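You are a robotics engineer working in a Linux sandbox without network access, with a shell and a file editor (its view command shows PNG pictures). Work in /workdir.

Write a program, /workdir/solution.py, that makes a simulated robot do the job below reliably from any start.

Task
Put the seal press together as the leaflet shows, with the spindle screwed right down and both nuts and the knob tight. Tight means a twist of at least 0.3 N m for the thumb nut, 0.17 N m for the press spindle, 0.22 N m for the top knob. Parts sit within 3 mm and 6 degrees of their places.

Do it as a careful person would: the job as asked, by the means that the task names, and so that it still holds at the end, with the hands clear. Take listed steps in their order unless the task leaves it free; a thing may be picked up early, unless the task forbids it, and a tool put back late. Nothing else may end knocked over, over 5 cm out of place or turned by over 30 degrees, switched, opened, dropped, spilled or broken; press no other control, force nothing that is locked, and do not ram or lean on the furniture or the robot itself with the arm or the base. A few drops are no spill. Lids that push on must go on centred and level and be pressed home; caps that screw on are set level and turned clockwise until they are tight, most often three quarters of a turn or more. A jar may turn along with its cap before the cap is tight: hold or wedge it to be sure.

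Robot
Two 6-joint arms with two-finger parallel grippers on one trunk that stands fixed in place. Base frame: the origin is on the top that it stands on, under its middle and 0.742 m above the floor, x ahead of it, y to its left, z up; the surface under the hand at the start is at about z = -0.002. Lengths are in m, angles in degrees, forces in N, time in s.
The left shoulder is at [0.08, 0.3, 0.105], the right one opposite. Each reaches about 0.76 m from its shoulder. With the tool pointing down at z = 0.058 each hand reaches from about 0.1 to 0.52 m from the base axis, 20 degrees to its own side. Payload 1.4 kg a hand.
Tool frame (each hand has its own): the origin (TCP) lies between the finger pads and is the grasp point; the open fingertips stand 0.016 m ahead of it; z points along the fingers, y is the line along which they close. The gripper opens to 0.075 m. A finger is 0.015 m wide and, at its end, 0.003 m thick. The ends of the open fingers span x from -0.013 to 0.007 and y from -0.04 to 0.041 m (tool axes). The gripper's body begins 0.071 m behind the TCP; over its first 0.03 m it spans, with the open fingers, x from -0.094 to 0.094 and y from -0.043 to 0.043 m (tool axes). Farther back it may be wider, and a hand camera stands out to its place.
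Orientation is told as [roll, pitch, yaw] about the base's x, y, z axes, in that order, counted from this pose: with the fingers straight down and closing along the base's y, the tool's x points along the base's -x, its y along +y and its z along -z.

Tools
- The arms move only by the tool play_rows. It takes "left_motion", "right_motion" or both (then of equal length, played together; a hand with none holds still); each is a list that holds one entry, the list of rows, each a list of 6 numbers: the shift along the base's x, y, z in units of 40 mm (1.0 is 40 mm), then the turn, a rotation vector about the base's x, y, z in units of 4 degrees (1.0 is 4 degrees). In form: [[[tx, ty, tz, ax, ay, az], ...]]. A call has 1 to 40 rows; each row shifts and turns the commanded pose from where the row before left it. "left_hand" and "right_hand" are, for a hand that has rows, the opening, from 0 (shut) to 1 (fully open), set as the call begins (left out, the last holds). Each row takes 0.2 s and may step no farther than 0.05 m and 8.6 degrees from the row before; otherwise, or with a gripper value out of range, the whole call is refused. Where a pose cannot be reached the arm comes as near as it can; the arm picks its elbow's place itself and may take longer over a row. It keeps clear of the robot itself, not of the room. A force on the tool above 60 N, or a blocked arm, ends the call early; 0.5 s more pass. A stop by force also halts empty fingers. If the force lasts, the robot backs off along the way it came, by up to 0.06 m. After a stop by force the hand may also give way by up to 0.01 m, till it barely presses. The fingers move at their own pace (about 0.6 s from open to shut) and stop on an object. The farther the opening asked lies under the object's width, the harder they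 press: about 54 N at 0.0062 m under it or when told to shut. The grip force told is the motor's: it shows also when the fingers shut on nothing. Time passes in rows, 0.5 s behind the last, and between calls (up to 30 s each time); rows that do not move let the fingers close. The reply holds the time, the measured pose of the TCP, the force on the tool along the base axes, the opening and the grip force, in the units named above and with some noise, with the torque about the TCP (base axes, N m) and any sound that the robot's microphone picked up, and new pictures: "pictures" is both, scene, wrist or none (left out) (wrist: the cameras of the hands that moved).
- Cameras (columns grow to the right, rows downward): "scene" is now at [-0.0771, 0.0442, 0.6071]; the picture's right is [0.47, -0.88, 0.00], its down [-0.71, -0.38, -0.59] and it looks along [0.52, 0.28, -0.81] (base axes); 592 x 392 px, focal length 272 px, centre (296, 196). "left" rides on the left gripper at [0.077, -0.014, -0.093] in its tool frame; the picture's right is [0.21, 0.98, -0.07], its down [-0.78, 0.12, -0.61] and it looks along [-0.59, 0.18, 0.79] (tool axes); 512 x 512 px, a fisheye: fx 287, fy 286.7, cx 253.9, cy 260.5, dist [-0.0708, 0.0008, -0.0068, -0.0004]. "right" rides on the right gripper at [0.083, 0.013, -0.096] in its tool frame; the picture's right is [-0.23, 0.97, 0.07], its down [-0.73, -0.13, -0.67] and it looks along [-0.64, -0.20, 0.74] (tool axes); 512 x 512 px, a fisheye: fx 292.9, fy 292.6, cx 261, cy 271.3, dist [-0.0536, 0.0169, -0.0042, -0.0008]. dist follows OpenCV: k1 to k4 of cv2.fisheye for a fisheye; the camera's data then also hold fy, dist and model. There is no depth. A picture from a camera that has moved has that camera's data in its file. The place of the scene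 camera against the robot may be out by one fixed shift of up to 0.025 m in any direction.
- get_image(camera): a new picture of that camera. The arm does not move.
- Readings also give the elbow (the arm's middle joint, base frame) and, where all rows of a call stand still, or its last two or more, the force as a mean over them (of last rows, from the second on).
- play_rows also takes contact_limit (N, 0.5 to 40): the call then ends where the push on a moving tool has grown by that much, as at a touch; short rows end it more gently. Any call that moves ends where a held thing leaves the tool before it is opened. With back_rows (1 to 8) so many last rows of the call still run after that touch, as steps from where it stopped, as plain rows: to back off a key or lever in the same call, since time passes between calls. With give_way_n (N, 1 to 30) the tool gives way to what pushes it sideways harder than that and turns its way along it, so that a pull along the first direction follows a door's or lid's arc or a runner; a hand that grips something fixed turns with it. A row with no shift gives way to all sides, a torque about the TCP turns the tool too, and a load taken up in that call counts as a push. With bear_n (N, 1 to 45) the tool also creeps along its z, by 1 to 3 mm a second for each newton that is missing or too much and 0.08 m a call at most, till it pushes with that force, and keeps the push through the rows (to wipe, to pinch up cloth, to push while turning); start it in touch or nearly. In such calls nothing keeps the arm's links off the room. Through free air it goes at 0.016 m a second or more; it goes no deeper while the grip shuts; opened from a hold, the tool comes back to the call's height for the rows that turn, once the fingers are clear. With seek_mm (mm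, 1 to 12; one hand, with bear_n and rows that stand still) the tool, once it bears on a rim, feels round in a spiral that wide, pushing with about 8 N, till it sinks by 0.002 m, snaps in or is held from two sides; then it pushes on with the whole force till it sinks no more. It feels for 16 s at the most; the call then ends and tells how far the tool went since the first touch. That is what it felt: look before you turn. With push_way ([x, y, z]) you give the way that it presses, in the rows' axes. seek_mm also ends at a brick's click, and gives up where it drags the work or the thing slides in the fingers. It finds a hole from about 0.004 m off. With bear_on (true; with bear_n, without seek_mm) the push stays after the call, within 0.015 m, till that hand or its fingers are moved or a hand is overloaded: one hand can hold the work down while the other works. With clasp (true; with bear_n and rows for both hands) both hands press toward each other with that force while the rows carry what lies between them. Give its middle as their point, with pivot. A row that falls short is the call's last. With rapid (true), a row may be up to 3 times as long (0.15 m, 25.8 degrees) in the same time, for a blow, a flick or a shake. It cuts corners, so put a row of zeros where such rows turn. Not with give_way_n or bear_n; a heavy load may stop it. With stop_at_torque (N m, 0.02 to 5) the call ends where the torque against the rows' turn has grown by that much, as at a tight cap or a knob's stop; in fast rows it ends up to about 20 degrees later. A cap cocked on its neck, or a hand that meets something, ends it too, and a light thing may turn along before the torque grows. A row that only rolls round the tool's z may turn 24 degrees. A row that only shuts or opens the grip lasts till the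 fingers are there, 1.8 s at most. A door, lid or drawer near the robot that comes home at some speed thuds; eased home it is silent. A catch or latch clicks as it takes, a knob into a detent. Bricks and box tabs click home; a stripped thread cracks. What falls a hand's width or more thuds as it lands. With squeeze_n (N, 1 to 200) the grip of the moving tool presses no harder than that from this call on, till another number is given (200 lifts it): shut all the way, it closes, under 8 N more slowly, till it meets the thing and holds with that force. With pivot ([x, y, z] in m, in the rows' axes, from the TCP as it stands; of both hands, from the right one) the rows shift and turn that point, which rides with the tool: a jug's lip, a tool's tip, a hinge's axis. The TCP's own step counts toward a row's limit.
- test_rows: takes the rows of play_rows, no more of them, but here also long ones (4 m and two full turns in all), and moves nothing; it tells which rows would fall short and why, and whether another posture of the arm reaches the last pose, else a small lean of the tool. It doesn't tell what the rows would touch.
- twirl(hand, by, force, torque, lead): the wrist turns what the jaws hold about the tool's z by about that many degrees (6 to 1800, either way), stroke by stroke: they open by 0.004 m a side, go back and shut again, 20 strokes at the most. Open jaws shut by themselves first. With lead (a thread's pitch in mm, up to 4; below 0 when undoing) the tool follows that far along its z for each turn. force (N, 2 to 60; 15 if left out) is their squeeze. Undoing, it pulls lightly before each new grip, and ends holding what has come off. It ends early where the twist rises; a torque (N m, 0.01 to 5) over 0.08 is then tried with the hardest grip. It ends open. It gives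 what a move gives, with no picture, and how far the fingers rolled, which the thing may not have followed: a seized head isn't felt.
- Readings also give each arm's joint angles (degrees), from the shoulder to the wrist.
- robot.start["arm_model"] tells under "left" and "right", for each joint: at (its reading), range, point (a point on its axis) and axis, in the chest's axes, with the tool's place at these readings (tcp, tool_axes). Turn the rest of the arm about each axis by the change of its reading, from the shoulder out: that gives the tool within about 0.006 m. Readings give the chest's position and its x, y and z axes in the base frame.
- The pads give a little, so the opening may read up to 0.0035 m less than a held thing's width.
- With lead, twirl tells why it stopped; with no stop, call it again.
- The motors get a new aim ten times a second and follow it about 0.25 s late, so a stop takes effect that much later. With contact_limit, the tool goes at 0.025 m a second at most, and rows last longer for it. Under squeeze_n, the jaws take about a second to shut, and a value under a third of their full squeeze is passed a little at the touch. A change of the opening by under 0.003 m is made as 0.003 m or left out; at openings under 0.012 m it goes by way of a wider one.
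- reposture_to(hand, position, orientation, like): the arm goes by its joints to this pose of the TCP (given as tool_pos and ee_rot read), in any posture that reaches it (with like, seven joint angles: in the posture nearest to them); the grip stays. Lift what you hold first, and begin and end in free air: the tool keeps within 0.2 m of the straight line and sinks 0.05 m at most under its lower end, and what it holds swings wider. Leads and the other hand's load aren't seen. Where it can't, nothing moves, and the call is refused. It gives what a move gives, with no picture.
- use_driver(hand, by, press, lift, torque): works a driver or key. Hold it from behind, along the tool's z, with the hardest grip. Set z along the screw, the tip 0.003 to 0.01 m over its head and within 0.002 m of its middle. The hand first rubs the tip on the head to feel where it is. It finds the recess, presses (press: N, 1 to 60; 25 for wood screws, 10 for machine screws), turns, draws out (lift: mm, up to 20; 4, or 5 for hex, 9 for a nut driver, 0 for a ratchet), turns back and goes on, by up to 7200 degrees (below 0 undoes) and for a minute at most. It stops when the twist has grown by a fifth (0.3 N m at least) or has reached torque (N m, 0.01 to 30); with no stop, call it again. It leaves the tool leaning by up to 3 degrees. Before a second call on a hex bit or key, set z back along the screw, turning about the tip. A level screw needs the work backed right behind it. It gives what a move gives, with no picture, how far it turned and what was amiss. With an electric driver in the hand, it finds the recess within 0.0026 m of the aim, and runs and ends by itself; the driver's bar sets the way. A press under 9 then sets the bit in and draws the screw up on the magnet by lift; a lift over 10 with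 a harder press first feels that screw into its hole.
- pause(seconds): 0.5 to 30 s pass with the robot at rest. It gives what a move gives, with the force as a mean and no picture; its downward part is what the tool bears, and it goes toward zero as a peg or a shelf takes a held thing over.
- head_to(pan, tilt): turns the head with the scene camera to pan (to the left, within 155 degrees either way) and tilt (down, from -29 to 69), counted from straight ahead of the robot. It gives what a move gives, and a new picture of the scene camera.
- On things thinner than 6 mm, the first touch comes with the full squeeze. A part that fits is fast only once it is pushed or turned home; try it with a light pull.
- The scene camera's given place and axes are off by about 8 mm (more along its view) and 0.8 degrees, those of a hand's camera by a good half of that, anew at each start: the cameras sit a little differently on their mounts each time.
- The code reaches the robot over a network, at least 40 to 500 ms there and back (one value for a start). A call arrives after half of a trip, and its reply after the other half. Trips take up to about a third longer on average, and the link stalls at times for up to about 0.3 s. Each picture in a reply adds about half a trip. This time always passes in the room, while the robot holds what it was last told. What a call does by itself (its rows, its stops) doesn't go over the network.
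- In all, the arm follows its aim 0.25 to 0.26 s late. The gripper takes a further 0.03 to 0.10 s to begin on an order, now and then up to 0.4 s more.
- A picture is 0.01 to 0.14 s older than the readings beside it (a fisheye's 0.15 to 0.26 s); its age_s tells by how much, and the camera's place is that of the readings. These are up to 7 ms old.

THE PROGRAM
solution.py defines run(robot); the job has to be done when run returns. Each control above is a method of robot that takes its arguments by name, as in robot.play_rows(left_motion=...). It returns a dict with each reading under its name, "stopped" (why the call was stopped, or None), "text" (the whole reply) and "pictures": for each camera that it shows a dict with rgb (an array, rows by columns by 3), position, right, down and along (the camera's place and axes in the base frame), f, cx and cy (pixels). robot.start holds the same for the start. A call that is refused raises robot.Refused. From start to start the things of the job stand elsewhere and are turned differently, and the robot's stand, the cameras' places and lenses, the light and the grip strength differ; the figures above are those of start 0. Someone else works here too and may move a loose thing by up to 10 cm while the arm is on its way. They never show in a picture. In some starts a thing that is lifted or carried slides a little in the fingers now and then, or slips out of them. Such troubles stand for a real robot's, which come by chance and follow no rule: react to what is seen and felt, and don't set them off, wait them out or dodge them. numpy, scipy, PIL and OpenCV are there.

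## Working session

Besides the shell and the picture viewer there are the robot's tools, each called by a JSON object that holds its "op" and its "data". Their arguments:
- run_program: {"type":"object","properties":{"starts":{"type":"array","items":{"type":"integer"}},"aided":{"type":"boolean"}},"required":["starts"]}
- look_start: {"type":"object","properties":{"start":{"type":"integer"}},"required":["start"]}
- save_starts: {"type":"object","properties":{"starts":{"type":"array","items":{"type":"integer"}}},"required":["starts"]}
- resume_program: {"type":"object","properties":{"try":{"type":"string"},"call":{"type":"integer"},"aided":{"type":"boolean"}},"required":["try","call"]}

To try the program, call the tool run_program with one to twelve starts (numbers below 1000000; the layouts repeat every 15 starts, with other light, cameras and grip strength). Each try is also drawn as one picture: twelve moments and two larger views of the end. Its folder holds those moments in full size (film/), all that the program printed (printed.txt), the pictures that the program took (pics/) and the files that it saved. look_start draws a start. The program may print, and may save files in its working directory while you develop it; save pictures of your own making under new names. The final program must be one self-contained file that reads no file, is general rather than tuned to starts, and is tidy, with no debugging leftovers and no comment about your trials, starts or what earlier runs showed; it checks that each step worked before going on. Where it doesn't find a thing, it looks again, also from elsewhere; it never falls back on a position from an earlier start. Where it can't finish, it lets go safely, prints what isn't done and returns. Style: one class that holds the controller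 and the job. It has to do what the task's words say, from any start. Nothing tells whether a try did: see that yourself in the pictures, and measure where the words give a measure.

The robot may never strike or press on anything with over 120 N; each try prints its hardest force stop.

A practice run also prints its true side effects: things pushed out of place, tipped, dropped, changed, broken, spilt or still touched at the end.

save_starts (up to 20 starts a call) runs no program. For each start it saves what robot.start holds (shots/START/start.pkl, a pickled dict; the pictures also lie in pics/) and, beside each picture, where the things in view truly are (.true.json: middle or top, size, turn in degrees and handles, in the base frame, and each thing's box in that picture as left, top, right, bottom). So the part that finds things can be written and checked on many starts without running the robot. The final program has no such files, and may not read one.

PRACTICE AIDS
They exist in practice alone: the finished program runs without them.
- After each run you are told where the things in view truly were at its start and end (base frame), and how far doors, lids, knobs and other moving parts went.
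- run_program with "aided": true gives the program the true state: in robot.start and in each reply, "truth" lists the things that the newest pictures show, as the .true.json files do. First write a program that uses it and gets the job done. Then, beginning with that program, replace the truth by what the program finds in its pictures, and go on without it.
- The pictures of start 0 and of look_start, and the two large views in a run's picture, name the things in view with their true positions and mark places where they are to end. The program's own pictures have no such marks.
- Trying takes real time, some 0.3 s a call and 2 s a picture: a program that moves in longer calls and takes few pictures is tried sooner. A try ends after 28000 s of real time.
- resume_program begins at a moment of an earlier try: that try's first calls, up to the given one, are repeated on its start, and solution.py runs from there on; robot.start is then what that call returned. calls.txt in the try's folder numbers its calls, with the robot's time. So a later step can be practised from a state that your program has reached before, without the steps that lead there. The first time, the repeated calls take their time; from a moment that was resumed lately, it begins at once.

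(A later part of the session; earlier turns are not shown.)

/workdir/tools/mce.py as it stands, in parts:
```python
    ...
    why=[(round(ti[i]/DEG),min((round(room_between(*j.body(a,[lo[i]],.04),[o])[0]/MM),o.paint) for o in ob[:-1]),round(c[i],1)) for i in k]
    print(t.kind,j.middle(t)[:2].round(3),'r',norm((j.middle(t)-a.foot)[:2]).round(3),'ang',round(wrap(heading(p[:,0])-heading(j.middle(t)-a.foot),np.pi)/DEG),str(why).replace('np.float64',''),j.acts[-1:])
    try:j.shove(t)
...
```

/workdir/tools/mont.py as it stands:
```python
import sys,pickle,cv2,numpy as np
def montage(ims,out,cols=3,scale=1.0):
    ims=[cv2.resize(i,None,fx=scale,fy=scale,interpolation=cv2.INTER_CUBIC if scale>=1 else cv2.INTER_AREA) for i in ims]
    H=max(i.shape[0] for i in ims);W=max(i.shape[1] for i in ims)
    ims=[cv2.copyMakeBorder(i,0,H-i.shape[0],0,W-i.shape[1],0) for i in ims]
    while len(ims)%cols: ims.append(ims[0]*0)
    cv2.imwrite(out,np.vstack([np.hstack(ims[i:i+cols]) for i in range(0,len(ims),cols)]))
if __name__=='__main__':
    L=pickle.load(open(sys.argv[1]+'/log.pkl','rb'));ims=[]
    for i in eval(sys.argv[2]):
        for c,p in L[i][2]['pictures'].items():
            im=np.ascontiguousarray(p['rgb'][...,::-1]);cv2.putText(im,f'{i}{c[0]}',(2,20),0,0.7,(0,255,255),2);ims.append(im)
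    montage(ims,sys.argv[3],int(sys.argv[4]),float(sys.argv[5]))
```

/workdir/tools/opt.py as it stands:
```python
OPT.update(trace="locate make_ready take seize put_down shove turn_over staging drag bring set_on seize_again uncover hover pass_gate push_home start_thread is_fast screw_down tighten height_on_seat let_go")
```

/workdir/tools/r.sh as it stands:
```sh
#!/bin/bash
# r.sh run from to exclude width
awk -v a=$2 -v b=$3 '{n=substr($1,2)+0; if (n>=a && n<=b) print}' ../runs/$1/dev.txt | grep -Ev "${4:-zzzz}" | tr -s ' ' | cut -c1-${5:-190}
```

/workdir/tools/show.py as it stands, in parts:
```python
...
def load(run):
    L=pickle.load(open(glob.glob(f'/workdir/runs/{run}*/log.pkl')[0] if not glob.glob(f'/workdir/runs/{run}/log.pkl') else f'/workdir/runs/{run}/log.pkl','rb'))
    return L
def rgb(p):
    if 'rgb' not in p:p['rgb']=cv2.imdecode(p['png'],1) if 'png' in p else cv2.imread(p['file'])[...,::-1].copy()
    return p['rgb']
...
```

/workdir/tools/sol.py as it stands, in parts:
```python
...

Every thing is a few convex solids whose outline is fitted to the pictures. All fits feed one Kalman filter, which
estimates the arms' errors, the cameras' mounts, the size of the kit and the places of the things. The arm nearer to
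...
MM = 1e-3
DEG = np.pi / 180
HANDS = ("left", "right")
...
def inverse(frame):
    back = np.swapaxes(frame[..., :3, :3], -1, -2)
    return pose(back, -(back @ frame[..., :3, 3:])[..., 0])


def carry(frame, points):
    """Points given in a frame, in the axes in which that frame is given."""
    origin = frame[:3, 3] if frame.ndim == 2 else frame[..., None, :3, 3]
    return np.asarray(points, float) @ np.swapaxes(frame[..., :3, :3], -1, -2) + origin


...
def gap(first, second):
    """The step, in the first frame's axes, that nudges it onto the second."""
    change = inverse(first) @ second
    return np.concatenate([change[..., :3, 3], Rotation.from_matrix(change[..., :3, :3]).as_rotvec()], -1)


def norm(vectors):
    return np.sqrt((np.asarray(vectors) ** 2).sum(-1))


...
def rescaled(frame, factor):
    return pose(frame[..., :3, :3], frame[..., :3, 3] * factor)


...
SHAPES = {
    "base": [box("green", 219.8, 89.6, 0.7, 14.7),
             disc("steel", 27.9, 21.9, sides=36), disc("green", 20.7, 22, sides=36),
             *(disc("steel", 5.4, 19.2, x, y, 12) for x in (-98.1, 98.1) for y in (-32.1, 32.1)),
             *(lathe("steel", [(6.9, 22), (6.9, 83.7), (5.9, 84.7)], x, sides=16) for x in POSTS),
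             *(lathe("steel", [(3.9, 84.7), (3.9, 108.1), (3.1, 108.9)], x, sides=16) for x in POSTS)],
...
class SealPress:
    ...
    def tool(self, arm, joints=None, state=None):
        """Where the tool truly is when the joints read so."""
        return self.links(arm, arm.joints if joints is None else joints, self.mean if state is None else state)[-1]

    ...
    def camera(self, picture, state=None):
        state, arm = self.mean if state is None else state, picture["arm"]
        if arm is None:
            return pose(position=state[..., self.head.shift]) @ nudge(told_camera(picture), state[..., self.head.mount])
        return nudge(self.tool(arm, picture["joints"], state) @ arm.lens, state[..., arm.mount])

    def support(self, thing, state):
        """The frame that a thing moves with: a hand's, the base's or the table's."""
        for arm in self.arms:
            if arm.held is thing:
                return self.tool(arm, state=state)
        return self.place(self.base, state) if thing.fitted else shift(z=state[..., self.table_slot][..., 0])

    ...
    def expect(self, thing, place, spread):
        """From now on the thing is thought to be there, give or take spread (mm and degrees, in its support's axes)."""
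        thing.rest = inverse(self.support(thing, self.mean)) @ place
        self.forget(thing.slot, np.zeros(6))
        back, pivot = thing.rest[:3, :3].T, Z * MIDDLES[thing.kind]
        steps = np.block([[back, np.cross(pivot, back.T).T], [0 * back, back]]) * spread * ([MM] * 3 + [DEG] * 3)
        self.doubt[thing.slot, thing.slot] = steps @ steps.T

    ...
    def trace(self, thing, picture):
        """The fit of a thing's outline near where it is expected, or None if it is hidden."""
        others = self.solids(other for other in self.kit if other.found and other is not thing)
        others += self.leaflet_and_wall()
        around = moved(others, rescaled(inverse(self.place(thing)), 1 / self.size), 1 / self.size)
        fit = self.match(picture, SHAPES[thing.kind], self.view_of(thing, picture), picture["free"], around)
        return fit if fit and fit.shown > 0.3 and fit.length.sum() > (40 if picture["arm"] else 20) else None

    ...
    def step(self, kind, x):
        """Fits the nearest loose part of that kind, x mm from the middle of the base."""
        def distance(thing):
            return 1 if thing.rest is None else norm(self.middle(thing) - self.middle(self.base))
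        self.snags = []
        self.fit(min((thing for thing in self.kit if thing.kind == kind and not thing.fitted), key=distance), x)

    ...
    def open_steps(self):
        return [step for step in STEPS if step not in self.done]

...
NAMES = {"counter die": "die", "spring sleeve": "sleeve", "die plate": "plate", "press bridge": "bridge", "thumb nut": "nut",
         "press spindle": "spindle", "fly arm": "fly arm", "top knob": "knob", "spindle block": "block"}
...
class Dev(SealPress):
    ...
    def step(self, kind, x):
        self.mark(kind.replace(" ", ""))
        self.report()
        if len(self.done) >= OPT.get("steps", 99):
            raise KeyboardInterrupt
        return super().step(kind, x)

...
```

```bash
cd /workdir/tools && ./r.sh 043_start105 196 262 "see (cand|base|die|plate|bridge|nut|knob|fly|spindle|block)|> hover" 200 | sed 's/ M \[[^]]*\]//' | head -50
```

```text
[196 274s] see sleeve held OK sc 0.88 sh 0.63 len 175 d 0.17 chi 0 [-0.2 0.4 0.7 -0.6 -0.2 0.] err [-1.4 0.1 1.9] true [0.412 0.206 0.094] yaw -177.0 tilt 1
[196 274s] see sleeve OK sc 0.94 sh 1.00 len 161 d 0.21 chi 0 [0.1 -0.2 -0.3 -0.2 -0.1 -0.2] err [0.1 -1.2 0.6] true [0.33 0.126 0.034] yaw 2.0 tilt 0
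[196 274s] < hover None w 22.1 F [4.7 -1.2 0.3] tcp [409. 206.3 111.] part [62.2 0.7 88.5] tilt [-0.2 0.3] yaw 30.1 [0.412 0.206 0.094] yaw -177.0 tilt 1
[206 286s] see sleeve held OK sc 0.88 sh 0.64 len 177 d 0.17 chi 0 [-0.1 0.2 0.5 -0.5 -0.1 -0.] err [-0.7 0.8 0.5] true [0.411 0.205 0.094] yaw -177.0 tilt 0
[206 286s] see sleeve OK sc 0.96 sh 1.00 len 161 d 0.21 chi 0 [0.1 -0.1 -0.4 -0.3 -0.1 -0.2] err [0.1 -1.2 0.5] true [0.33 0.126 0.034] yaw 2.0 tilt 0
[207 288s] < hover None w 22.1 F [0.6 -0.3 1.5] tcp [409.6 205.4 111.1] part [61.9 -0.2 88.7] tilt [-0.1 -0.1] yaw 29.9 [0.412 0.205 0.095] yaw -177.0 tilt 0
[216 298s] < hover None w 22.1 F [-2.0 0.5 0.0] tcp [409.7 206.5 111.] part [62.7 0.3 88.6] tilt [-0. 0.2] yaw 30.1 [0.412 0.206 0.095] yaw -177.0 tilt 0
[225 310s] < hover None w 22.1 F [-4.8 0.4 -0.3] tcp [410.6 205. 112.3] part [62.4 -1.3 90.] tilt [-0. -0.2] yaw 30.0 [0.413 0.205 0.096] yaw -177.0 tilt 0
[236 322s] see sleeve held OK sc 0.88 sh 0.63 len 174 d 0.17 chi 0 [-0.2 0.3 0.5 -0.4 -0. 0.] err [-1. 0.2 1.6] true [0.412 0.207 0.093] yaw -177.0 tilt 0
[236 322s] see sleeve OK sc 0.96 sh 1.00 len 161 d 0.21 chi 0 [0.1 -0.1 -0.2 -0.2 0. 0.] err [0.1 -1.2 0.5] true [0.33 0.126 0.034] yaw 2.0 tilt 0
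[236 322s] < hover None w 22.1 F [-3.6 -0.2 -0.6] tcp [409. 207.1 109.9] part [62.5 1.7 87.5] tilt [0.3 -0.2] yaw 30.0 [0.412 0.207 0.093] yaw -177.0 tilt 0
[244 332s] see sleeve held OK sc 0.87 sh 0.64 len 178 d 0.17 chi 0 [-0.2 0.4 0.6 -0.4 -0. -0.] err [-1.1 0.3 0.9] true [0.411 0.203 0.092] yaw -177.0 tilt 0
[244 332s] see sleeve OK sc 0.95 sh 1.00 len 162 d 0.21 chi 0 [0. -0.1 -0.2 -0.2 -0. -0.1] err [0. -1.3 0.5] true [0.33 0.126 0.034] yaw 2.0 tilt 0
[245 334s] < hover None w 22.1 F [-1.2 0.2 1.3] tcp [407.8 204.3 112.1] part [59.6 0.2 89.9] tilt [0.1 0.2] yaw 29.8 [0.41 0.204 0.096] yaw -177.0 tilt 0
[255 345s] < hover None w 22.1 F [-0.6 0.4 0.3] tcp [412.4 205.7 110.1] part [64.1 -2. 87.7] tilt [0.2 -0.3] yaw 29.8 [0.415 0.205 0.094] yaw -177.0 tilt 0
```

```bash
cd /workdir/tools && ./r.sh 043_start112 393 497 "see (cand|base|die|plate|bridge|sleeve|knob|fly|spindle|block)|> hover|> is_fast" 200 | sed 's/ M \[[^]]*\]//' | head -50
```

```text
[393 494s] < height_on_seat 0.0001 w 74.5 F [4.5 1.7 2.2] tcp [339.8 -140.8 148.2] [0.339 -0.14 0.095] yaw 138.0 tilt 0
[393 494s] === MARK nut cpu 58 wall 603
[393 494s] k 1.0194 table [-0.76] base [339.67 -141.18 -1.46] 137.28
[393 494s] right off [0.19 -0.11 -0.59 -2.45 -1.9 2.27] shift [-11.82 0.93 -0.01] give [0.01 0.07 0.2 1.01] play [-0.02 -0.02 -0. -0.02 -0. -0.01] mount [1.76 1.26 1.44 0.27 0.23 -0.32]
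[393 494s] > height_on_seat nut -62
[393 494s] < height_on_seat None w 74.5 F [4.5 1.7 2.2] tcp [339.8 -140.8 148.2] [0.295 -0.194 0.006] yaw -138.0 tilt 0
[393 494s] > make_ready nut -62
[393 494s] > locate nut
[395 497s] FOUND fly arm True face 0 sc 0.88 col 0.73 len 552 chi 5 [271. -293. 8.] err [0.8 -0.8 2.1] true [0.27 -0.292 0.011] yaw -52.0 tilt 0
[395 497s] FOUND nut True face 0 sc 0.73 col 0.71 len 116 chi 1 [295. -195. 10.] err [0.4 -0.9 0.9] true [0.295 -0.194 0.006] yaw -138.0 tilt 0
[395 497s] < locate None w 74.5 F [2.3 1.8 -0.2] tcp [297.5 -195.3 137.6] [0.295 -0.194 0.006] yaw -138.0 tilt 0
[395 497s] < make_ready [-3.5 -3.4 19.5] w 74.5 F [2.3 1.8 -0.2] tcp [297.5 -195.3 137.6] [0.295 -0.194 0.006] yaw -138.0 tilt 0
[395 497s] > take right nut [-3.5 -3.4 19.5]
[395 497s] > seize right nut [-3.5 -3.4 19.5]
[398 508s] see nut OK sc 0.91 sh 1.00 len 172 d 0.15 chi 1 [0.6 -0.1 -1.6 -0.1 -0.3 -0.] err [0.7 -1.3 0.4] true [0.295 -0.194 0.006] yaw -138.0 tilt 0
[400 511s] see nut OK sc 0.94 sh 1.00 len 175 d 0.15 chi 0 [0.1 0.8 -0.4 0. -0.1 -0.1] err [0.6 -0.8 0.2] true [0.295 -0.194 0.006] yaw -138.0 tilt 0
[404 515s] < seize None w 26.9 F [1.9 -1.2 2.6] tcp [292.4 -198.3 16.6] part [-4.1 67.9 -0.4] tilt [0.1 0.] yaw -136.1 [0.296 -0.194 0.006] yaw -138.0 tilt 0
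[406 517s] see nut held no sc 0.48 sh 0.62 len 106 d 0.13 chi -1 [-0.4 0.4 0.4 0.3 -0.2 0.] err [-0.5 -1.7 0.3] true [0.286 -0.204 0.04] yaw -138.0 tilt 1
[406 517s] see nut held no sc 0.48 sh 0.62 len 106 d 0.13 chi -1 [-0.4 0.4 0.4 0.3 -0.2 0.] err [-0.5 -1.7 0.3] true [0.286 -0.204 0.04] yaw -138.0 tilt 1
[406 517s] see nut held OK sc 0.77 sh 0.55 len 100 d 0.12 chi 1 [-5.1 -4.2 3.2 1.9 -3.3 -0.] err [-4.5 -5.1 2.8] true [0.286 -0.204 0.04] yaw -138.0 tilt 1
[406 517s] < take None w 26.9 F [2.2 1.3 0.9] tcp [282.1 -209. 50.7] part [-3.4 87. 35.5] tilt [1.1 5.] yaw -136.3 [0.286 -0.204 0.04] yaw -138.0 tilt 1
[406 517s] > bring nut -62 [-3.5 -3.4 19.5]
[408 521s] see nut held no sc 0.48 sh 0.55 len 109 d 0.12 chi -1 [-0.4 -0. 0.1 0.1 -0.2 -0.] err [-0.8 -7.9 2.2] true [0.386 -0.178 0.125] yaw -107.0 tilt 5
[408 521s] see nut held no sc 0.42 sh 0.61 len 117 d 0.13 chi -1 [0.5 -0.1 -0. 0.2 0.3 -0.] err [0.8 -3.1 -0.9] true [0.386 -0.178 0.125] yaw -107.0 tilt 5
[408 521s] see nut held OK sc 0.71 sh 0.61 len 125 d 0.12 chi 0 [-1.8 -1.4 -1.2 -1.8 2.1 -0.] err [-1.2 -9.2 0.6] true [0.386 -0.178 0.125] yaw -107.0 tilt 5
[408 521s] < bring [-63.2 0. 104.] w 26.9 F [-4.3 0.2 -3.7] tcp [385.8 -184.3 135.7] part [-62.5 3.1 117.4] tilt [0.6 -2.4] yaw -105.2 [0.386 -0.178 0.125] yaw -107.0 tilt 5
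[408 521s] > set_on nut [-63.2 0. 104.]
[408 521s] > start_thread right [-63.2 0. 104.] 0.1112
[410 524s] see nut held OK sc 0.63 sh 0.60 len 122 d 0.12 chi 1 [1. 0.1 -0.1 -0. 0.8 -0.] err [-0.6 -8.1 0.9] true [0.386 -0.176 0.121] yaw -106.0 tilt 3
[412 527s] see nut held OK sc 0.74 sh 0.61 len 121 d 0.13 chi 3 [1. 0.4 -0.1 -0.4 1.5 -0.] err [-0.5 -8.1 1.3] true [0.388 -0.176 0.121] yaw -107.0 tilt 2
[413 528s] < hover None w 26.9 F [0.6 -0.3 1.1] tcp [386. -182.3 130.5] part [-61.5 -0.1 112.4] tilt [-0.2 -0.1] yaw -105.2 [0.386 -0.176 0.12] yaw -107.0 tilt 2
[425 542s] < is_fast False w 26.9 F [-1.0 -0.1 -0.8] tcp [389.5 -176. 137.8] part [-57.8 -8.2 119.5] tilt [1.1 -0.4] yaw 114.9 [0.392 -0.179 0.127] yaw 113.0 tilt 1
[428 548s] see nut held OK sc 0.69 sh 0.61 len 122 d 0.13 chi 3 [1.1 0.6 -0.4 -0.6 1.4 0.] err [0.2 -8. 0.4] true [0.384 -0.176 0.121] yaw -106.0 tilt 2
[430 550s] see nut held OK sc 0.77 sh 0.61 len 121 d 0.13 chi 1 [0.5 0.5 -0.3 -0.1 1. 0.] err [0.4 -7.9 1.4] true [0.386 -0.175 0.121] yaw -107.0 tilt 2
[431 552s] < hover None w 26.9 F [-0.2 1.3 1.8] tcp [386.1 -183.5 131.1] part [-62.3 0.2 112.8] tilt [-0. -0.2] yaw -105.0 [0.387 -0.177 0.121] yaw -107.0 tilt 2
[443 565s] < is_fast False w 26.9 F [-0.7 0.0 -1.6] tcp [389.3 -175.9 134.6] part [-57.9 -7.7 116.2] tilt [0.9 -0.6] yaw 115.3 [0.392 -0.18 0.123] yaw 113.0 tilt 1
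[446 571s] see nut held OK sc 0.63 sh 0.60 len 119 d 0.13 chi 2 [0.7 0.4 -0.2 -0.4 1.2 -0.] err [0.6 -8. 1.1] true [0.382 -0.177 0.12] yaw -106.0 tilt 1
[448 574s] see nut held OK sc 0.81 sh 0.59 len 116 d 0.13 chi 5 [1. 1.9 -0.5 -1.2 0.8 -0.] err [-0.1 -6.6 1.4] true [0.388 -0.176 0.12] yaw -107.0 tilt 2
[450 577s] < hover None w 26.9 F [-1.1 0.2 0.7] tcp [386.5 -183.5 131.] part [-62.1 -0.6 112.7] tilt [-0.1 -0.2] yaw -104.9 [0.387 -0.177 0.121] yaw -107.0 tilt 1
[462 591s] < is_fast False w 26.9 F [-2.4 -2.4 -2.7] tcp [390.2 -178.6 138.] part [-61.2 -6.6 119.5] tilt [0.9 -0.3] yaw 115.0 [0.392 -0.181 0.127] yaw 112.0 tilt 0
[465 596s] see nut held OK sc 0.61 sh 0.61 len 122 d 0.13 chi 1 [0.1 -0.6 -0.2 0.1 0.6 0.] err [0. -6.8 0.9] true [0.384 -0.176 0.12] yaw -106.0 tilt 1
[467 599s] see nut held OK sc 0.65 sh 0.61 len 121 d 0.13 chi 0 [-0.1 0.1 -0. 0.2 0.5 0.] err [-0. -7.2 0.2] true [0.387 -0.176 0.12] yaw -107.0 tilt 1
[467 599s] < hover None w 26.9 F [-5.0 0.5 -2.1] tcp [386.5 -182.8 130.] part [-62. -1.3 111.5] tilt [0.2 -0.] yaw -104.8 [0.387 -0.176 0.12] yaw -107.0 tilt 1
[478 612s] < is_fast False w 26.9 F [-3.3 -2.7 -2.8] tcp [390.2 -176. 137.5] part [-59.3 -7.9 118.8] tilt [0.6 -0.9] yaw 115.0 [0.392 -0.179 0.126] yaw 112.0 tilt 1
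[481 618s] see nut held OK sc 0.66 sh 0.61 len 122 d 0.13 chi 0 [-0.1 -0.1 -0. 0. 0.5 0.] err [0.2 -6.4 0.7] true [0.383 -0.179 0.12] yaw -107.0 tilt 1
[483 620s] see nut held OK sc 0.68 sh 0.61 len 122 d 0.13 chi 0 [-0.3 -0. -0. 0.2 0.6 -0.] err [0. -6.5 0.4] true [0.385 -0.178 0.122] yaw -107.0 tilt 1
[483 620s] < hover None w 26.9 F [-1.2 0.1 -0.8] tcp [384.6 -184.1 132.4] part [-61.4 0.8 113.6] tilt [0.2 0.1] yaw -105.0 [0.385 -0.178 0.122] yaw -107.0 tilt 1
[495 634s] < is_fast False w 26.9 F [2.7 1.9 0.1] tcp [386.6 -175.5 137.5] part [-56.3 -6. 118.6] tilt [0.2 -0.6] yaw 114.9 [0.388 -0.178 0.127] yaw 112.0 tilt 1
[496 638s] !!! TROUBLE the nut does not catch its thread @ fit>set_on>start_thread
```

```bash
cd /workdir/tools && cat > sl2.py <<'EOF'
# true slides in the fingers: movement of the true middle in camera axes, told in world axes at that time
from sol import *
from show import load
rows=[]
for d in sorted(glob.glob('/workdir/runs/'+sys.argv[1])):
    if not os.path.exists(d+'/log.pkl'):continue
    L=pickle.load(open(d+'/log.pkl','rb'));prev=None
    for i,(n,k,r) in enumerate(L):
        if any(h+'_hand' in k and 'squeeze_n' in k for h in HANDS):prev=None
        F=[f for f in r.get('fits',[]) if f['held']]
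        if not F:continue
        f=F[-1];T=[t for t in r.get('truth') or [] if NAMES.get(t['name'])==f['kind']]
        if not T:continue
        t=min(T,key=lambda t:norm(t['centre']-f['eye'][:3,3]))
        c=carry(inverse(f['eye']),np.array(t['centre']))
        top=max(p.corners[:,2].max() for p in SHAPES[f['kind']])
        est=[carry(g,[0,0,top/2])*f['size'] for g in (F[0]['prior'],f['frame'])]
        R=f['eye'][:3,:3]
        if prev is not None and norm(c-prev)>.003 or len(F)>1:
            print(d[-12:],i,f['kind'],'true',None if prev is None else (R@(c-prev)/MM).round(),'est',(R@(est[1]-est[0])/MM).round(),'prior err',(R@(est[0]-c)/MM).round(),'tilt',t['tilt'],[round(g['score'],2) for g in F])
        prev=c
EOF
python3 sl2.py '04[23]_*' 2>&1 | sed 's/np.float64//g; s/[()]//g' | tr -s ' ' | cut -c1-150 | head -60
```

```text
042_start100 30 die true [ 1. -2. 4.] est [-0. 0. 0.] prior err [ 0. -2. 1.] tilt 2 [0.97]
042_start100 250 plate true [ 0. 4. -1.] est [ 0. -0. 0.] prior err [ 1. -2. 1.] tilt 1 [0.87]
042_start100 403 nut true [0. 3. 3.] est [-0. 0. 0.] prior err [ 2. -1. -1.] tilt 1 [0.95]
042_start100 604 fly arm true [3. 0. 4.] est [ 0. -0. 0.] prior err [-1. -1. 1.] tilt 0 [0.82]
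042_start101 64 die true [-0. 1. -4.] est [ 0. -0. -3.] prior err [ 1. -2. 4.] tilt 2 [0.94]
042_start101 336 plate true [-6. 5. -2.] est [-0. 0. -5.] prior err [ 1. -2. 4.] tilt 2 [0.88]
042_start101 384 bridge true [-5. 3. 1.] est [-0. -0. -0.] prior err [ 2. -3. 0.] tilt 1 [0.76]
042_start101 428 nut true [0. 3. 3.] est [ 0. 0. -0.] prior err [ 2. -4. -2.] tilt 1 [0.97]
042_start101 552 nut true [ 80. 188. -77.] est [ 0. 1. -1.] prior err [ 3. -5. 0.] tilt 0 [0.96]
042_start101 554 nut true [ 98. -86. -9.] est [ 0. 1. -1.] prior err [-95. 81. 9.] tilt 0 [0.94]
042_start101 708 spindle true [-2. 2. 3.] est [ 1. 0. -0.] prior err [ 1. -3. -0.] tilt 0 [0.73]
042_start101 908 knob true None est [0. 1. 3.] prior err [ 4. -4. 2.] tilt 0 [0.06, 0.99]
042_start101 929 knob true [2. 6. 6.] est [-0. 0. -0.] prior err [ 3. -6. -0.] tilt 2 [0.95]
/042_start89 94 sleeve true [ 2. -3. -0.] est [-0. 0. 1.] prior err [-1. 2. 3.] tilt 0 [0.86]
/042_start89 173 sleeve true [-0. -1. 4.] est [-1. 0. 1.] prior err [-1. 1. 1.] tilt 1 [0.83]
/042_start89 175 sleeve true [-1. -3. -1.] est [-1. -0. 1.] prior err [1. 3. 2.] tilt 1 [0.83]
/042_start89 324 plate true [-8. 6. -1.] est [ 0. 0. -0.] prior err [1. 1. 1.] tilt 0 [0.83]
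/042_start89 430 nut true [10. -4. -1.] est [ 0. 0. -0.] prior err [0. 1. 1.] tilt 1 [0.92]
/042_start89 521 nut true [-99. -85. -17.] est [-1. -1. 1.] prior err [98. 85. 20.] tilt 0 [0.88]
/042_start89 523 nut true [4. 2. 7.] est [-0. -0. 0.] prior err [94. 82. 11.] tilt 0 [0.63]
/042_start89 612 spindle true None est [-1. 1. -1.] prior err [ 1. -0. 3.] tilt 76 [0.47, 0.7]
/042_start89 638 spindle true [-1. -6. -3.] est [-0. -0. -0.] prior err [1. 3. 2.] tilt 4 [0.73]
/042_start89 819 fly arm true [-2. -5. 2.] est [-0. -0. 0.] prior err [1. 3. 2.] tilt 0 [0.81]
/042_start90 111 sleeve true [-2. -3. 0.] est [-0. 0. 0.] prior err [1. 4. 1.] tilt 1 [0.85]
/042_start90 203 sleeve true [-5. -1. 3.] est [-0. 0. 0.] prior err [3. 3. 1.] tilt 1 [0.86]
/042_start90 289 plate true None est [ 0. 1. -1.] prior err [4. 2. 1.] tilt 0 [0.83, 0.87, 0.83]
/042_start90 316 plate true [-2. 2. 1.] est [ 0. -0. 0.] prior err [ 3. 3. -1.] tilt 1 [0.74]
/042_start90 429 bridge true [-4. 1. -7.] est [ 1. 0. -8.] prior err [2. 2. 9.] tilt 4 [0.56, 0.82]
/042_start90 555 nut true [-85. -82. -15.] est [-0. -0. 0.] prior err [82. 83. 16.] tilt 0 [0.97]
/042_start90 557 nut true [-2. 1. 6.] est [-0. -0. 0.] prior err [84. 81. 10.] tilt 0 [0.97]
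/042_start90 742 fly arm true [-6. -0. 2.] est [0. 0. 0.] prior err [3. 2. 0.] tilt 1 [0.79]
/042_start90 784 knob true [-7. -2. 1.] est [-0. -0. 0.] prior err [2. 3. 0.] tilt 1 [0.98]
/042_start91 28 die true [11. -2. 5.] est [0. 0. 0.] prior err [-1. 4. 0.] tilt 0 [0.91]
/042_start91 165 sleeve true [-9. -4. 4.] est [ 0. -0. 0.] prior err [ 1. 6. -0.] tilt 1 [0.79]
/042_start91 297 plate true [ 2. -5. 2.] est [ 0. -0. -0.] prior err [-0. 6. 0.] tilt 2 [0.87]
/042_start91 343 bridge true [ -1. -14. 3.] est [ 0. -0. -0.] prior err [-1. 6. -1.] tilt 0 [0.74]
/042_start91 380 nut true [-4. -4. -0.] est [ 1. 1. -1.] prior err [-1. 4. -1.] tilt 0 [0.97]
/042_start91 532 nut true [ -8. 150. -71.] est [ 0. 1. -1.] prior err [ 0. 5. -2.] tilt 1 [0.9]
/042_start91 698 spindle true [-5. -8. -7.] est [ 2. 0. -5.] prior err [1. 6. 1.] tilt 4 [0.65]
/042_start91 833 fly arm true [-6. -4. -2.] est [-0. -0. -3.] prior err [0. 6. 3.] tilt 1 [0.75]
/042_start91 873 knob true [-6. 1. 2.] est [-1. -1. 1.] prior err [ 1. 6. -2.] tilt 0 [0.88]
/042_start92 30 die true [-1. -2. 2.] est [ 0. 0. -0.] prior err [ 1. -1. 3.] tilt 1 [0.93]
/042_start92 84 sleeve true [-2. 3. 2.] est [-0. 0. 1.] prior err [ 0. -2. 2.] tilt 1 [0.88]
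/042_start92 147 sleeve true [-2. 2. 4.] est [-1. -0. 1.] prior err [-1. -2. 3.] tilt 1 [0.82]
/042_start92 198 plate true [-1. 1. 3.] est [ 0. -0. 0.] prior err [-1. -2. 3.] tilt 0 [0.91]
/042_start92 397 nut true [ 7. -122. -17.] est [ 0. 0. -0.] prior err [ -3. 122. 21.] tilt 0 [0.93]
/042_start92 399 nut true [-7. 7. 4.] est [ 0. 1. -1.] prior err [ 3. 116. 14.] tilt 0 [0.92]
/042_start92 401 nut true [ 3. -2. 0.] est [-0. 0. -0.] prior err [ -1. 118. 15.] tilt 0 [0.89]
/042_start92 532 spindle true [-4. 9. -4.] est [-0. 0. -0.] prior err [ 1. -4. 3.] tilt 3 [0.84]
/042_start92 629 fly arm true [ 2. 4. -3.] est [-1. -0. -2.] prior err [ 1. -4. 5.] tilt 0 [0.86]
/042_start93 73 sleeve true [-5. -1. 3.] est [-0. 0. 1.] prior err [3. 0. 1.] tilt 0 [0.87]
/042_start93 122 sleeve true [-3. 2. -2.] est [ 0. 0. -0.] prior err [ 4. -1. 3.] tilt 1 [0.84]
/042_start93 124 sleeve true [ 3. -2. -0.] est [ 0. 0. -0.] prior err [2. 1. 3.] tilt 1 [0.84]
/042_start93 174 plate true [-2. 4. -0.] est [0. 0. 0.] prior err [ 4. -0. 1.] tilt 1 [0.93]
/042_start93 263 bridge true [-0. -0. 3.] est [-0. 0. 0.] prior err [ 5. -2. 1.] tilt 1 [0.87]
/042_start93 345 nut true [-1. 5. 1.] est [ 0. 0. -0.] prior err [ 3. -2. 0.] tilt 0 [0.91]
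/042_start93 432 nut true [ 10. -126. -17.] est [-0. -1. 1.] prior err [-11. 127. 19.] tilt 0 [0.91]
/042_start93 434 nut true [-7. -0. 5.] est [ 0. -0. 1.] prior err [ -5. 127. 14.] tilt 0 [0.87]
/042_start93 436 nut true [ 3. -1. 2.] est [-0. -0. 0.] prior err [ -7. 128. 13.] tilt 0 [0.86]
/042_start93 522 spindle true [-8. 2. -7.] est [-0. 0. -1.] prior err [ 5. -0. 4.] tilt 1 [0.8]
```

```bash
cd /workdir/tools && cat > sl2.py <<'EOF'
# jumps of the in-hand estimate, and whether they were real
from sol import *
def mid(f,g):return carry(f['eye'],carry(g,[0,0,max(p.corners[:,2].max() for p in SHAPES[f['kind']])/2])*f['size'])
def err(f,g,r):
    T=[np.array(t['centre']) for t in r.get('truth') or [] if NAMES.get(t['name'])==f['kind']]
    return min((mid(f,g)-t for t in T),key=norm,default=np.full(3,9.))
for pat in sys.argv[1:]:
  for d in sorted(glob.glob('/workdir/runs/'+pat)):
    if not os.path.exists(d+'/log.pkl'):continue
    L=pickle.load(open(d+'/log.pkl','rb'))
    E=[(i,err(f,f['frame'],r)) for i,(n,k,r) in enumerate(L) for f in r.get('fits',[]) if f['ok'] and not f['held'] and f['camera']!='scene']
    for i,(n,k,r) in enumerate(L):
        F=[f for f in r.get('fits',[]) if f['held']]
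        if not F:continue
        f=F[-1];b=np.median([e for j,e in sorted(E,key=lambda e:abs(e[0]-i))[:12]],0)
        e0,e1=err(f,F[0]['prior'],r)-b,err(f,f['frame'],r)-b
        if norm(e0)<.03 and norm(e1-e0)>.003:
            print(d.split('/')[-1].replace('_start',':'),i,f['kind'],'real',(-e0/MM).round().astype(int),'left',(e1/MM).round().astype(int),'tilt',round(norm(gap(F[0]['prior'],f['frame'])[3:5])/DEG),[float(round(g['score'],2)) for g in F])
EOF
python3 sl2.py '04[23]_*' '03[56]_*' 2>&1 | tr -s ' ' | cut -c1-150 | head -70
```

```text
042:101 64 die real [ 0 0 -3] left [0 0 0] tilt 1 [0.94]
042:101 705 spindle real [ 3 0 -2] left [-3 0 -1] tilt 1 [0.73]
042:101 908 knob real [-2 1 -3] left [2 0 6] tilt 1 [0.06, 0.99]
042:90 429 bridge real [ 0 2 -8] left [ 1 -1 0] tilt 4 [0.56, 0.82]
042:91 698 spindle real [ 0 0 -2] left [ 1 0 -3] tilt 1 [0.65]
042:97 186 sleeve real [1 2 3] left [-3 -2 1] tilt 1 [0.04, 0.97]
042:97 434 nut real [2 0 0] left [-7 -5 3] tilt 4 [0.55, 0.82]
042:97 487 nut real [ 1 2 -1] left [ 0 1 -1] tilt 2 [0.92]
042:97 489 nut real [2 2 0] left [-1 0 -3] tilt 2 [0.95]
042:97 735 spindle real [ 4 2 -1] left [-5 -1 -3] tilt 1 [0.55, 0.71]
042:98 89 die real [ 1 0 -2] left [ 0 0 -1] tilt 1 [0.12, 0.92]
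042:98 356 bridge real [ 0 1 -6] left [-1 0 0] tilt 3 [0.47, 0.78]
042:98 471 nut real [ 0 0 -8] left [0 1 0] tilt 2 [0.39, 0.88]
042:99 139 sleeve real [ 1 0 -3] left [-1 0 -2] tilt 2 [0.39, 0.85]
042:99 365 bridge real [ 0 2 -5] left [ 0 -2 0] tilt 1 [0.85, 0.84]
043:104 622 spindle real [ 1 -1 -2] left [ 1 1 -5] tilt 1 [0.78]
043:104 624 spindle real [ 0 1 -1] left [ 1 -1 -4] tilt 1 [0.8]
043:104 626 spindle real [0 1 0] left [ 1 -1 -5] tilt 1 [0.8]
043:106 62 sleeve real [5 3 3] left [-2 -2 0] tilt 1 [0.12, 0.12, 0.86]
043:107 519 spindle real [ 1 0 -1] left [ 0 0 -2] tilt 1 [0.84]
043:107 521 spindle real [ 0 0 -1] left [ 1 1 -3] tilt 0 [0.81]
043:110 147 sleeve real [0 1 0] left [-2 2 0] tilt 1 [0.81]
043:112 406 nut real [2 1 0] left [-7 -5 3] tilt 4 [0.48, 0.48, 0.77]
043:113 584 nut real [-2 -1 -1] left [ 9 9 -20] tilt 4 [0.54, 0.54, 0.88]
043:114 598 spindle real [ 0 1 -5] left [ 0 -1 1] tilt 0 [0.7]
043:114 600 spindle real [ 1 2 -4] left [ 0 -1 0] tilt 0 [0.67]
035:1002 205 bridge real [ 0 2 -1] left [ 0 -2 -3] tilt 1 [0.73]
035:1035 256 bridge real [ 0 1 -3] left [ 0 -1 -1] tilt 0 [0.78]
035:1035 577 fly arm real [-1 1 -4] left [1 0 1] tilt 1 [0.77]
035:1035 615 knob real [ 2 -1 0] left [ 0 -1 -2] tilt 1 [0.68]
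035:1040 159 plate real [ 1 0 -5] left [ 0 -1 -2] tilt 2 [0.89, 0.89]
035:1044 517 spindle real [1 1 1] left [-1 -2 -4] tilt 1 [0.8]
035:1044 519 spindle real [0 1 0] left [-1 -1 -3] tilt 1 [0.76]
035:1052 485 spindle real [0 1 0] left [ 1 -1 -3] tilt 1 [0.82]
035:1052 487 spindle real [-1 0 0] left [ 1 1 -3] tilt 1 [0.83]
035:1052 489 spindle real [-1 0 0] left [ 1 0 -3] tilt 1 [0.8]
035:1063 28 die real [2 0 0] left [-2 -1 -4] tilt 0 [0.93]
035:1105 34 die real [-1 1 2] left [ 0 -2 1] tilt 0 [0.86]
035:1105 118 sleeve real [4 3 4] left [ 0 -3 0] tilt 1 [0.36, 0.84]
036:1105 34 die real [0 2 0] left [-2 -2 3] tilt 1 [0.84]
036:1105 690 fly arm real [ 0 1 -6] left [-2 -1 1] tilt 1 [0.83, 0.83]
036:80 195 sleeve real [4 0 2] left [-2 0 0] tilt 0 [0.28, 0.83]
036:81 260 bridge real [ 0 0 -4] left [ 0 1 -1] tilt 2 [0.49, 0.7]
036:81 484 spindle real [-4 10 26] left [ 15 -22 -32] tilt 2 [0.33, 0.53]
036:81 526 spindle real [4 2 0] left [-7 -4 0] tilt 1 [0.51]
036:82 536 nut real [ 0 2 -3] left [ 2 9 -3] tilt 5 [0.52, 0.84]
036:82 781 spindle real [ 5 0 -4] left [-5 0 0] tilt 0 [0.73]
036:84 796 fly arm real [ 1 0 -5] left [-1 0 2] tilt 1 [0.79]
036:85 146 sleeve real [2 0 1] left [1 0 2] tilt 0 [0.39, 0.84]
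036:86 779 spindle real [-3 -1 1] left [ 0 0 -1] tilt 0 [0.7]
```

```bash
cd /workdir/tools && cat > replay.py <<'EOF'
# replays a logged run from its last mark before a call; stops when that call has returned
from sol import *
from show import load,rgb
class Stop(BaseException):pass
class Tape:
    class Refused(Exception):pass
    def __init__(s,L,i,end):s.L,s.i,s.end,s.start,s.worst=L,i,end,L[0][2],0
    def go(s,**k):
        if s.i>=s.end:raise Stop
        s.i+=1;n,a,r=s.L[s.i];r=dict(r,fits=[])
        for h in HANDS:
            if h+'_motion' in k:
                x,y=np.array(k[h+'_motion']),np.array(a.get(h+'_motion',[]));s.worst=max(s.worst,np.abs(x-y).max() if x.shape==y.shape else 99)
        for p in r['pictures'].values():rgb(p)
        return r
    play_rows=head_to=go
_L={}
def replay(run,end,cls=SealPress,quiet=True):
    if run not in _L:_L.clear();_L[run]=load(run)
    f=max(f for f in glob.glob(f'/workdir/runs/{run}/mark_*.pkl') if int(f.split('_')[-2])<end);i=int(f.split('_')[-2])
    j=cls.__new__(cls);j.__dict__.update(pickle.load(open(f,'rb'))[1]);j.done=set(j.done)
    j.robot=Tape(_L[run],i,end);j.reply=_L[run][i][2]
    try:
        while j.open_steps():j.step(*j.open_steps()[0])
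    except Stop:pass
    return j
class AtLoad(SealPress):
    def sight_load(s,arm,p):
        if s.robot.i>=s.robot.end:s.pic=p;s.arm=arm;raise Stop
        super().sight_load(arm,p)
EOF
cat > t4.py <<'EOF'
from replay import *
for run,n in (('043_start112',406),('043_start112',408),('043_start112',410),('043_start113',584),('043_start113',586)):
    j=replay(run,n,AtLoad);a,t,p=j.arm,j.arm.held,j.pic;print(run,n,'dev',j.robot.worst)
    last,first=j.place(t),j.tool(a)@a.seized
    for name,place in (('last',last),('first',first)):
        for spread in ((.7,.7,.7,.5,.5,.5),(1.5,1,1.5,1,2,1),(3,1,3,1,3,1),(8,1,8,1,9,1)):
            j.expect(t,place,spread);f=j.trace(t,p);P=j.camera(p)@rescaled(f.frame,j.size)
            print('  ',name,spread,round(f.score,2),round(f.support.sum()),((P-first)[:3,3]/MM).round(1),(gap(first,P)[3:5]/DEG).round(1))
EOF
python3 t4.py; python3 show.py 043_start112 "[406,408,410,412]" 3 "170,150,200,160" 2 1
```

```text
Traceback (most recent call last):
  File "/workdir/tools/t4.py", line 3, in <module>
    j=replay(run,n,AtLoad);a,t,p=j.arm,j.arm.held,j.pic;print(run,n,'dev',j.robot.worst)
  File "/workdir/tools/replay.py", line 24, in replay
    while j.open_steps():j.step(*j.open_steps()[0])
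                         ~~~~~~^^^^^^^^^^^^^^^^^^^^
  File "/workdir/tools/sol.py", line 1875, in step
    self.fit(min((thing for thing in self.kit if thing.kind == kind and not thing.fitted), key=distance), x)
    ~~~~~~~~^^^^^^^^^^^^^^^^^^^^^^^^^^^^^^^^^^^^^^^^^^^^^^^^^^^^^^^^^^^^^^^^^^^^^^^^^^^^^^^^^^^^^^^^^^^^^^^^
  File "/workdir/tools/sol.py", line 1885, in fit
    self.take(self.worker, thing, grasp)
    ~~~~~~~~~^^^^^^^^^^^^^^^^^^^^^^^^^^^
  File "/workdir/tools/sol.py", line 1296, in take
    self.seize(arm, thing, grasp)
    ~~~~~~~~~~^^^^^^^^^^^^^^^^^^^
  File "/workdir/tools/sol.py", line 1287, in seize
    self.reach_for(arm, thing, grasp)
    ~~~~~~~~~~~~~~^^^^^^^^^^^^^^^^^^^
  File "/workdir/tools/sol.py", line 1277, in reach_for
    if self.sight(thing, self.look(arm), 0.55 * CLEAR[thing.kind]) is False:
                         ~~~~~~~~~^^^^^
  File "/workdir/tools/sol.py", line 755, in look
    return self.develop(self.reply["pictures"][arm.hand], arm)
                        ~~~~~~~~~~~~~~~~~~~~~~^^^^^^^^^^
KeyError: 'right'
```

View /workdir/tmp/a.png

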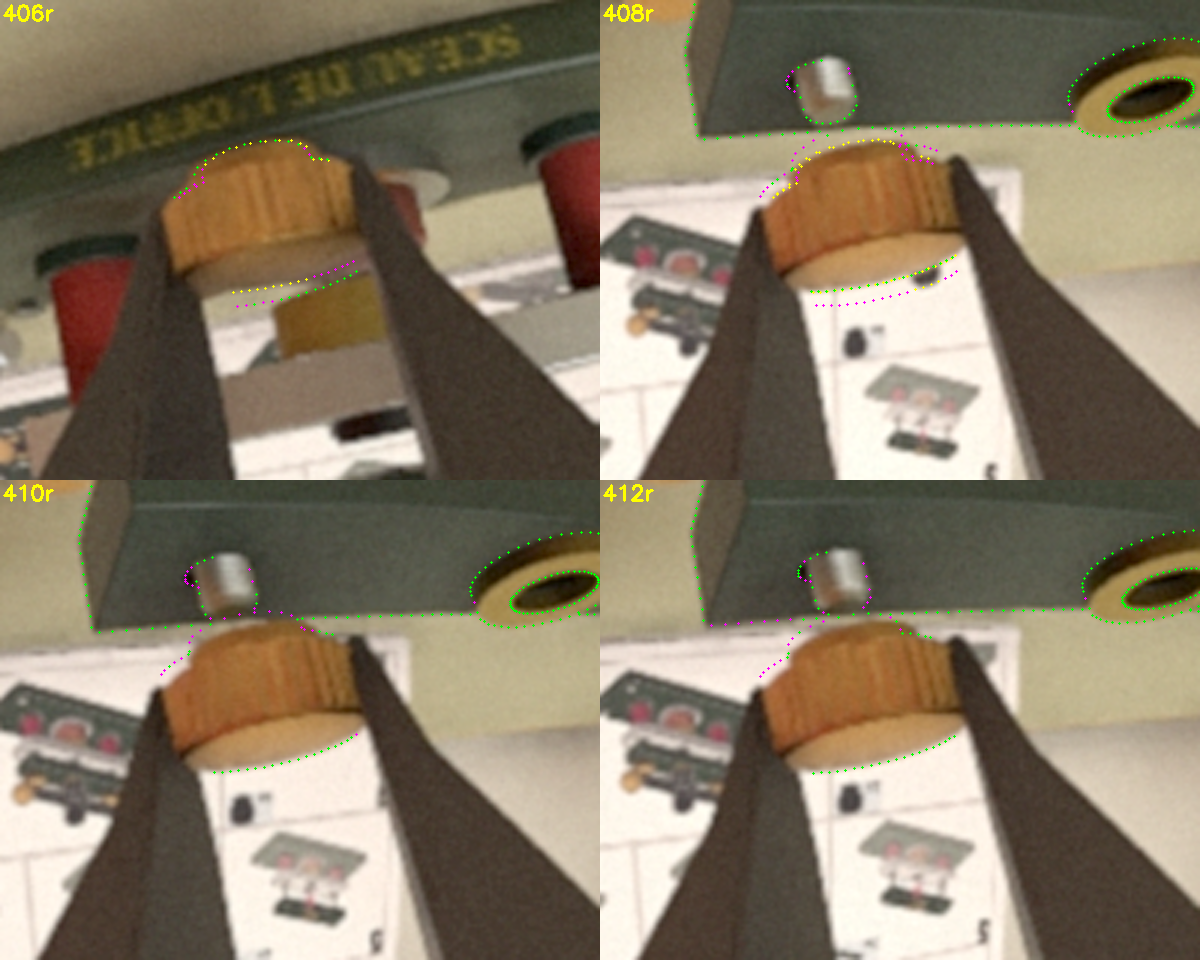

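```bash
cd /workdir/tools && cat > t5.py <<'EOF'
from replay import *
import replay as R
go=Tape.go
def g(s,**k):
    r=go(s,**k);print(s.i,s.worst,{a:(np.shape(v) if 'motion' in a else v) for a,v in k.items()},{a:(np.shape(v) if 'motion' in a else v) for a,v in s.L[s.i][1].items()});return r
Tape.play_rows=g
replay('043_start112',400)
EOF
OMP_NUM_THREADS=1 OPENBLAS_NUM_THREADS=1 python3 t5.py 2>&1 | cut -c1-200 | head -12; ls ../runs/043_start112/mark*
```

```text
394 0 {'right_motion': (1, 4, 6), 'right_hand': 1.0} {'right_motion': (1, 4, 6), 'right_hand': 1.0}
395 0 {'right_motion': (1, 1, 6), 'pictures': 'wrist'} {'right_motion': (1, 1, 6), 'pictures': 'wrist'}
396 0 {'right_motion': (1, 9, 6), 'right_hand': 0.5564926018732174} {'right_motion': (1, 9, 6), 'right_hand': 0.5564926018732174}
397 0 {'right_motion': (1, 5, 6)} {'right_motion': (1, 5, 6)}
398 0 {'right_motion': (1, 1, 6), 'pictures': 'wrist'} {'right_motion': (1, 1, 6), 'pictures': 'wrist'}
399 0 {'right_motion': (1, 5, 6)} {'right_motion': (1, 5, 6)}
400 0 {'right_motion': (1, 1, 6), 'pictures': 'wrist'} {'right_motion': (1, 1, 6), 'pictures': 'wrist'}
../runs/043_start112/mark_0013_die.pkl
../runs/043_start112/mark_0044_sleeve.pkl
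../runs/043_start112/mark_0099_sleeve.pkl
../runs/043_start112/mark_0244_plate.pkl
../runs/043_start112/mark_0294_bridge.pkl
../runs/043_start112/mark_0393_nut.pkl
../runs/043_start112/mark_0511_recovered.pkl
../runs/043_start112/mark_0597_nut.pkl
../runs/043_start112/mark_0678_spindle.pkl
../runs/043_start112/mark_0859_flyarm.pkl
../runs/043_start112/mark_0911_knob.pkl
../runs/043_start112/mark_1016_end.pkl
```

```bash
cd /workdir/tools && export OMP_NUM_THREADS=1 OPENBLAS_NUM_THREADS=1 && python3 t4.py 2>&1 | tail -50 | cut -c1-150
```

```text
043_start112 406 dev 0
   last (0.7, 0.7, 0.7, 0.5, 0.5, 0.5) 0.48 67 [-0.5  0.4  0.4] [ 0.3 -0.2]
   last (1.5, 1, 1.5, 1, 2, 1) 0.69 75 [-2.   0.1  1.6] [ 5.6 -2.7]
   last (3, 1, 3, 1, 3, 1) 0.74 78 [-4.5 -3.9  3. ] [ 2.3 -3.7]
   last (8, 1, 8, 1, 9, 1) 0.77 78 [-5.2 -4.4  3.2] [ 1.9 -3.3]
   first (0.7, 0.7, 0.7, 0.5, 0.5, 0.5) 0.48 67 [-0.5  0.4  0.4] [ 0.3 -0.2]
   first (1.5, 1, 1.5, 1, 2, 1) 0.69 75 [-2.   0.1  1.6] [ 5.6 -2.7]
   first (3, 1, 3, 1, 3, 1) 0.74 78 [-4.5 -3.9  3. ] [ 2.3 -3.7]
   first (8, 1, 8, 1, 9, 1) 0.77 78 [-5.2 -4.4  3.2] [ 1.9 -3.3]
043_start112 408 dev 0
   last (0.7, 0.7, 0.7, 0.5, 0.5, 0.5) 0.48 53 [-1.8 -4.4  3.1] [ 3.4 -3.7]
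   last (1.5, 1, 1.5, 1, 2, 1) 0.49 89 [-0.1 -0.9  0.3] [ 0.  -0.3]
   last (3, 1, 3, 1, 3, 1) 0.71 88 [-2.3 -6.7  1.9] [ 1.1 -1.3]
   last (8, 1, 8, 1, 9, 1) 0.71 88 [-2.2 -6.4  1.7] [ 1.4 -1.4]
   first (0.7, 0.7, 0.7, 0.5, 0.5, 0.5) 0.42 93 [ 0.5  0.2 -0.1] [0.2 0.3]
   first (1.5, 1, 1.5, 1, 2, 1) 0.42 92 [ 0.6  0.3 -0.1] [0.3 0.3]
   first (3, 1, 3, 1, 3, 1) 0.71 85 [-2.5 -4.6  1.4] [-1.  -1.9]
   first (8, 1, 8, 1, 9, 1) 0.62 85 [-2.2 -6.6  1.8] [ 1.1 -1.1]
043_start112 410 dev 0
   last (0.7, 0.7, 0.7, 0.5, 0.5, 0.5) 0.63 76 [-1.  -5.1  1.1] [ 1.6 -1. ]
   last (1.5, 1, 1.5, 1, 2, 1) 0.46 82 [ -3.2 -10.2   2.2] [ 2.9 -2.8]
   last (3, 1, 3, 1, 3, 1) 0.43 89 [ 0.2 -0.1 -0. ] [ 0.4 -0.7]
   last (8, 1, 8, 1, 9, 1) 0.42 87 [ 0.3  0.5 -0.2] [ 0.6 -0.9]
   first (0.7, 0.7, 0.7, 0.5, 0.5, 0.5) 0.53 90 [ 0.4 -0.2  0. ] [ 0.3 -0.1]
   first (1.5, 1, 1.5, 1, 2, 1) 0.54 90 [ 0.5  0.3 -0.1] [ 0.5 -0.6]
   first (3, 1, 3, 1, 3, 1) 0.51 93 [ 0.6  0.7 -0.3] [ 0.7 -1. ]
   first (8, 1, 8, 1, 9, 1) 0.52 92 [ 0.6  0.6 -0.3] [ 0.7 -0.7]
043_start113 584 dev 0
   last (0.7, 0.7, 0.7, 0.5, 0.5, 0.5) 0.54 56 [-0.7  0.4  0.2] [-0.1 -0.4]
   last (1.5, 1, 1.5, 1, 2, 1) 0.94 87 [-0.5 -2.  -0.2] [ 2.6 -9.1]
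   last (3, 1, 3, 1, 3, 1) 0.95 91 [-0.  -1.3 -1.7] [  2.9 -11.2]
   last (8, 1, 8, 1, 9, 1) 0.88 92 [  7.2   8.8 -20.7] [ 2.1 -3. ]
   first (0.7, 0.7, 0.7, 0.5, 0.5, 0.5) 0.54 56 [-0.7  0.4  0.2] [-0.1 -0.4]
   first (1.5, 1, 1.5, 1, 2, 1) 0.94 87 [-0.5 -2.  -0.2] [ 2.6 -9.1]
   first (3, 1, 3, 1, 3, 1) 0.95 91 [-0.  -1.3 -1.7] [  2.9 -11.2]
   first (8, 1, 8, 1, 9, 1) 0.88 92 [  7.2   8.8 -20.7] [ 2.1 -3. ]
Traceback (most recent call last):
  File "/workdir/tools/t4.py", line 3, in <module>
    j=replay(run,n,AtLoad);a,t,p=j.arm,j.arm.held,j.pic;print(run,n,'dev',j.robot.worst)
                                 ^^^^^
AttributeError: 'AtLoad' object has no attribute 'arm'. Did you mean: 'arc'?
```

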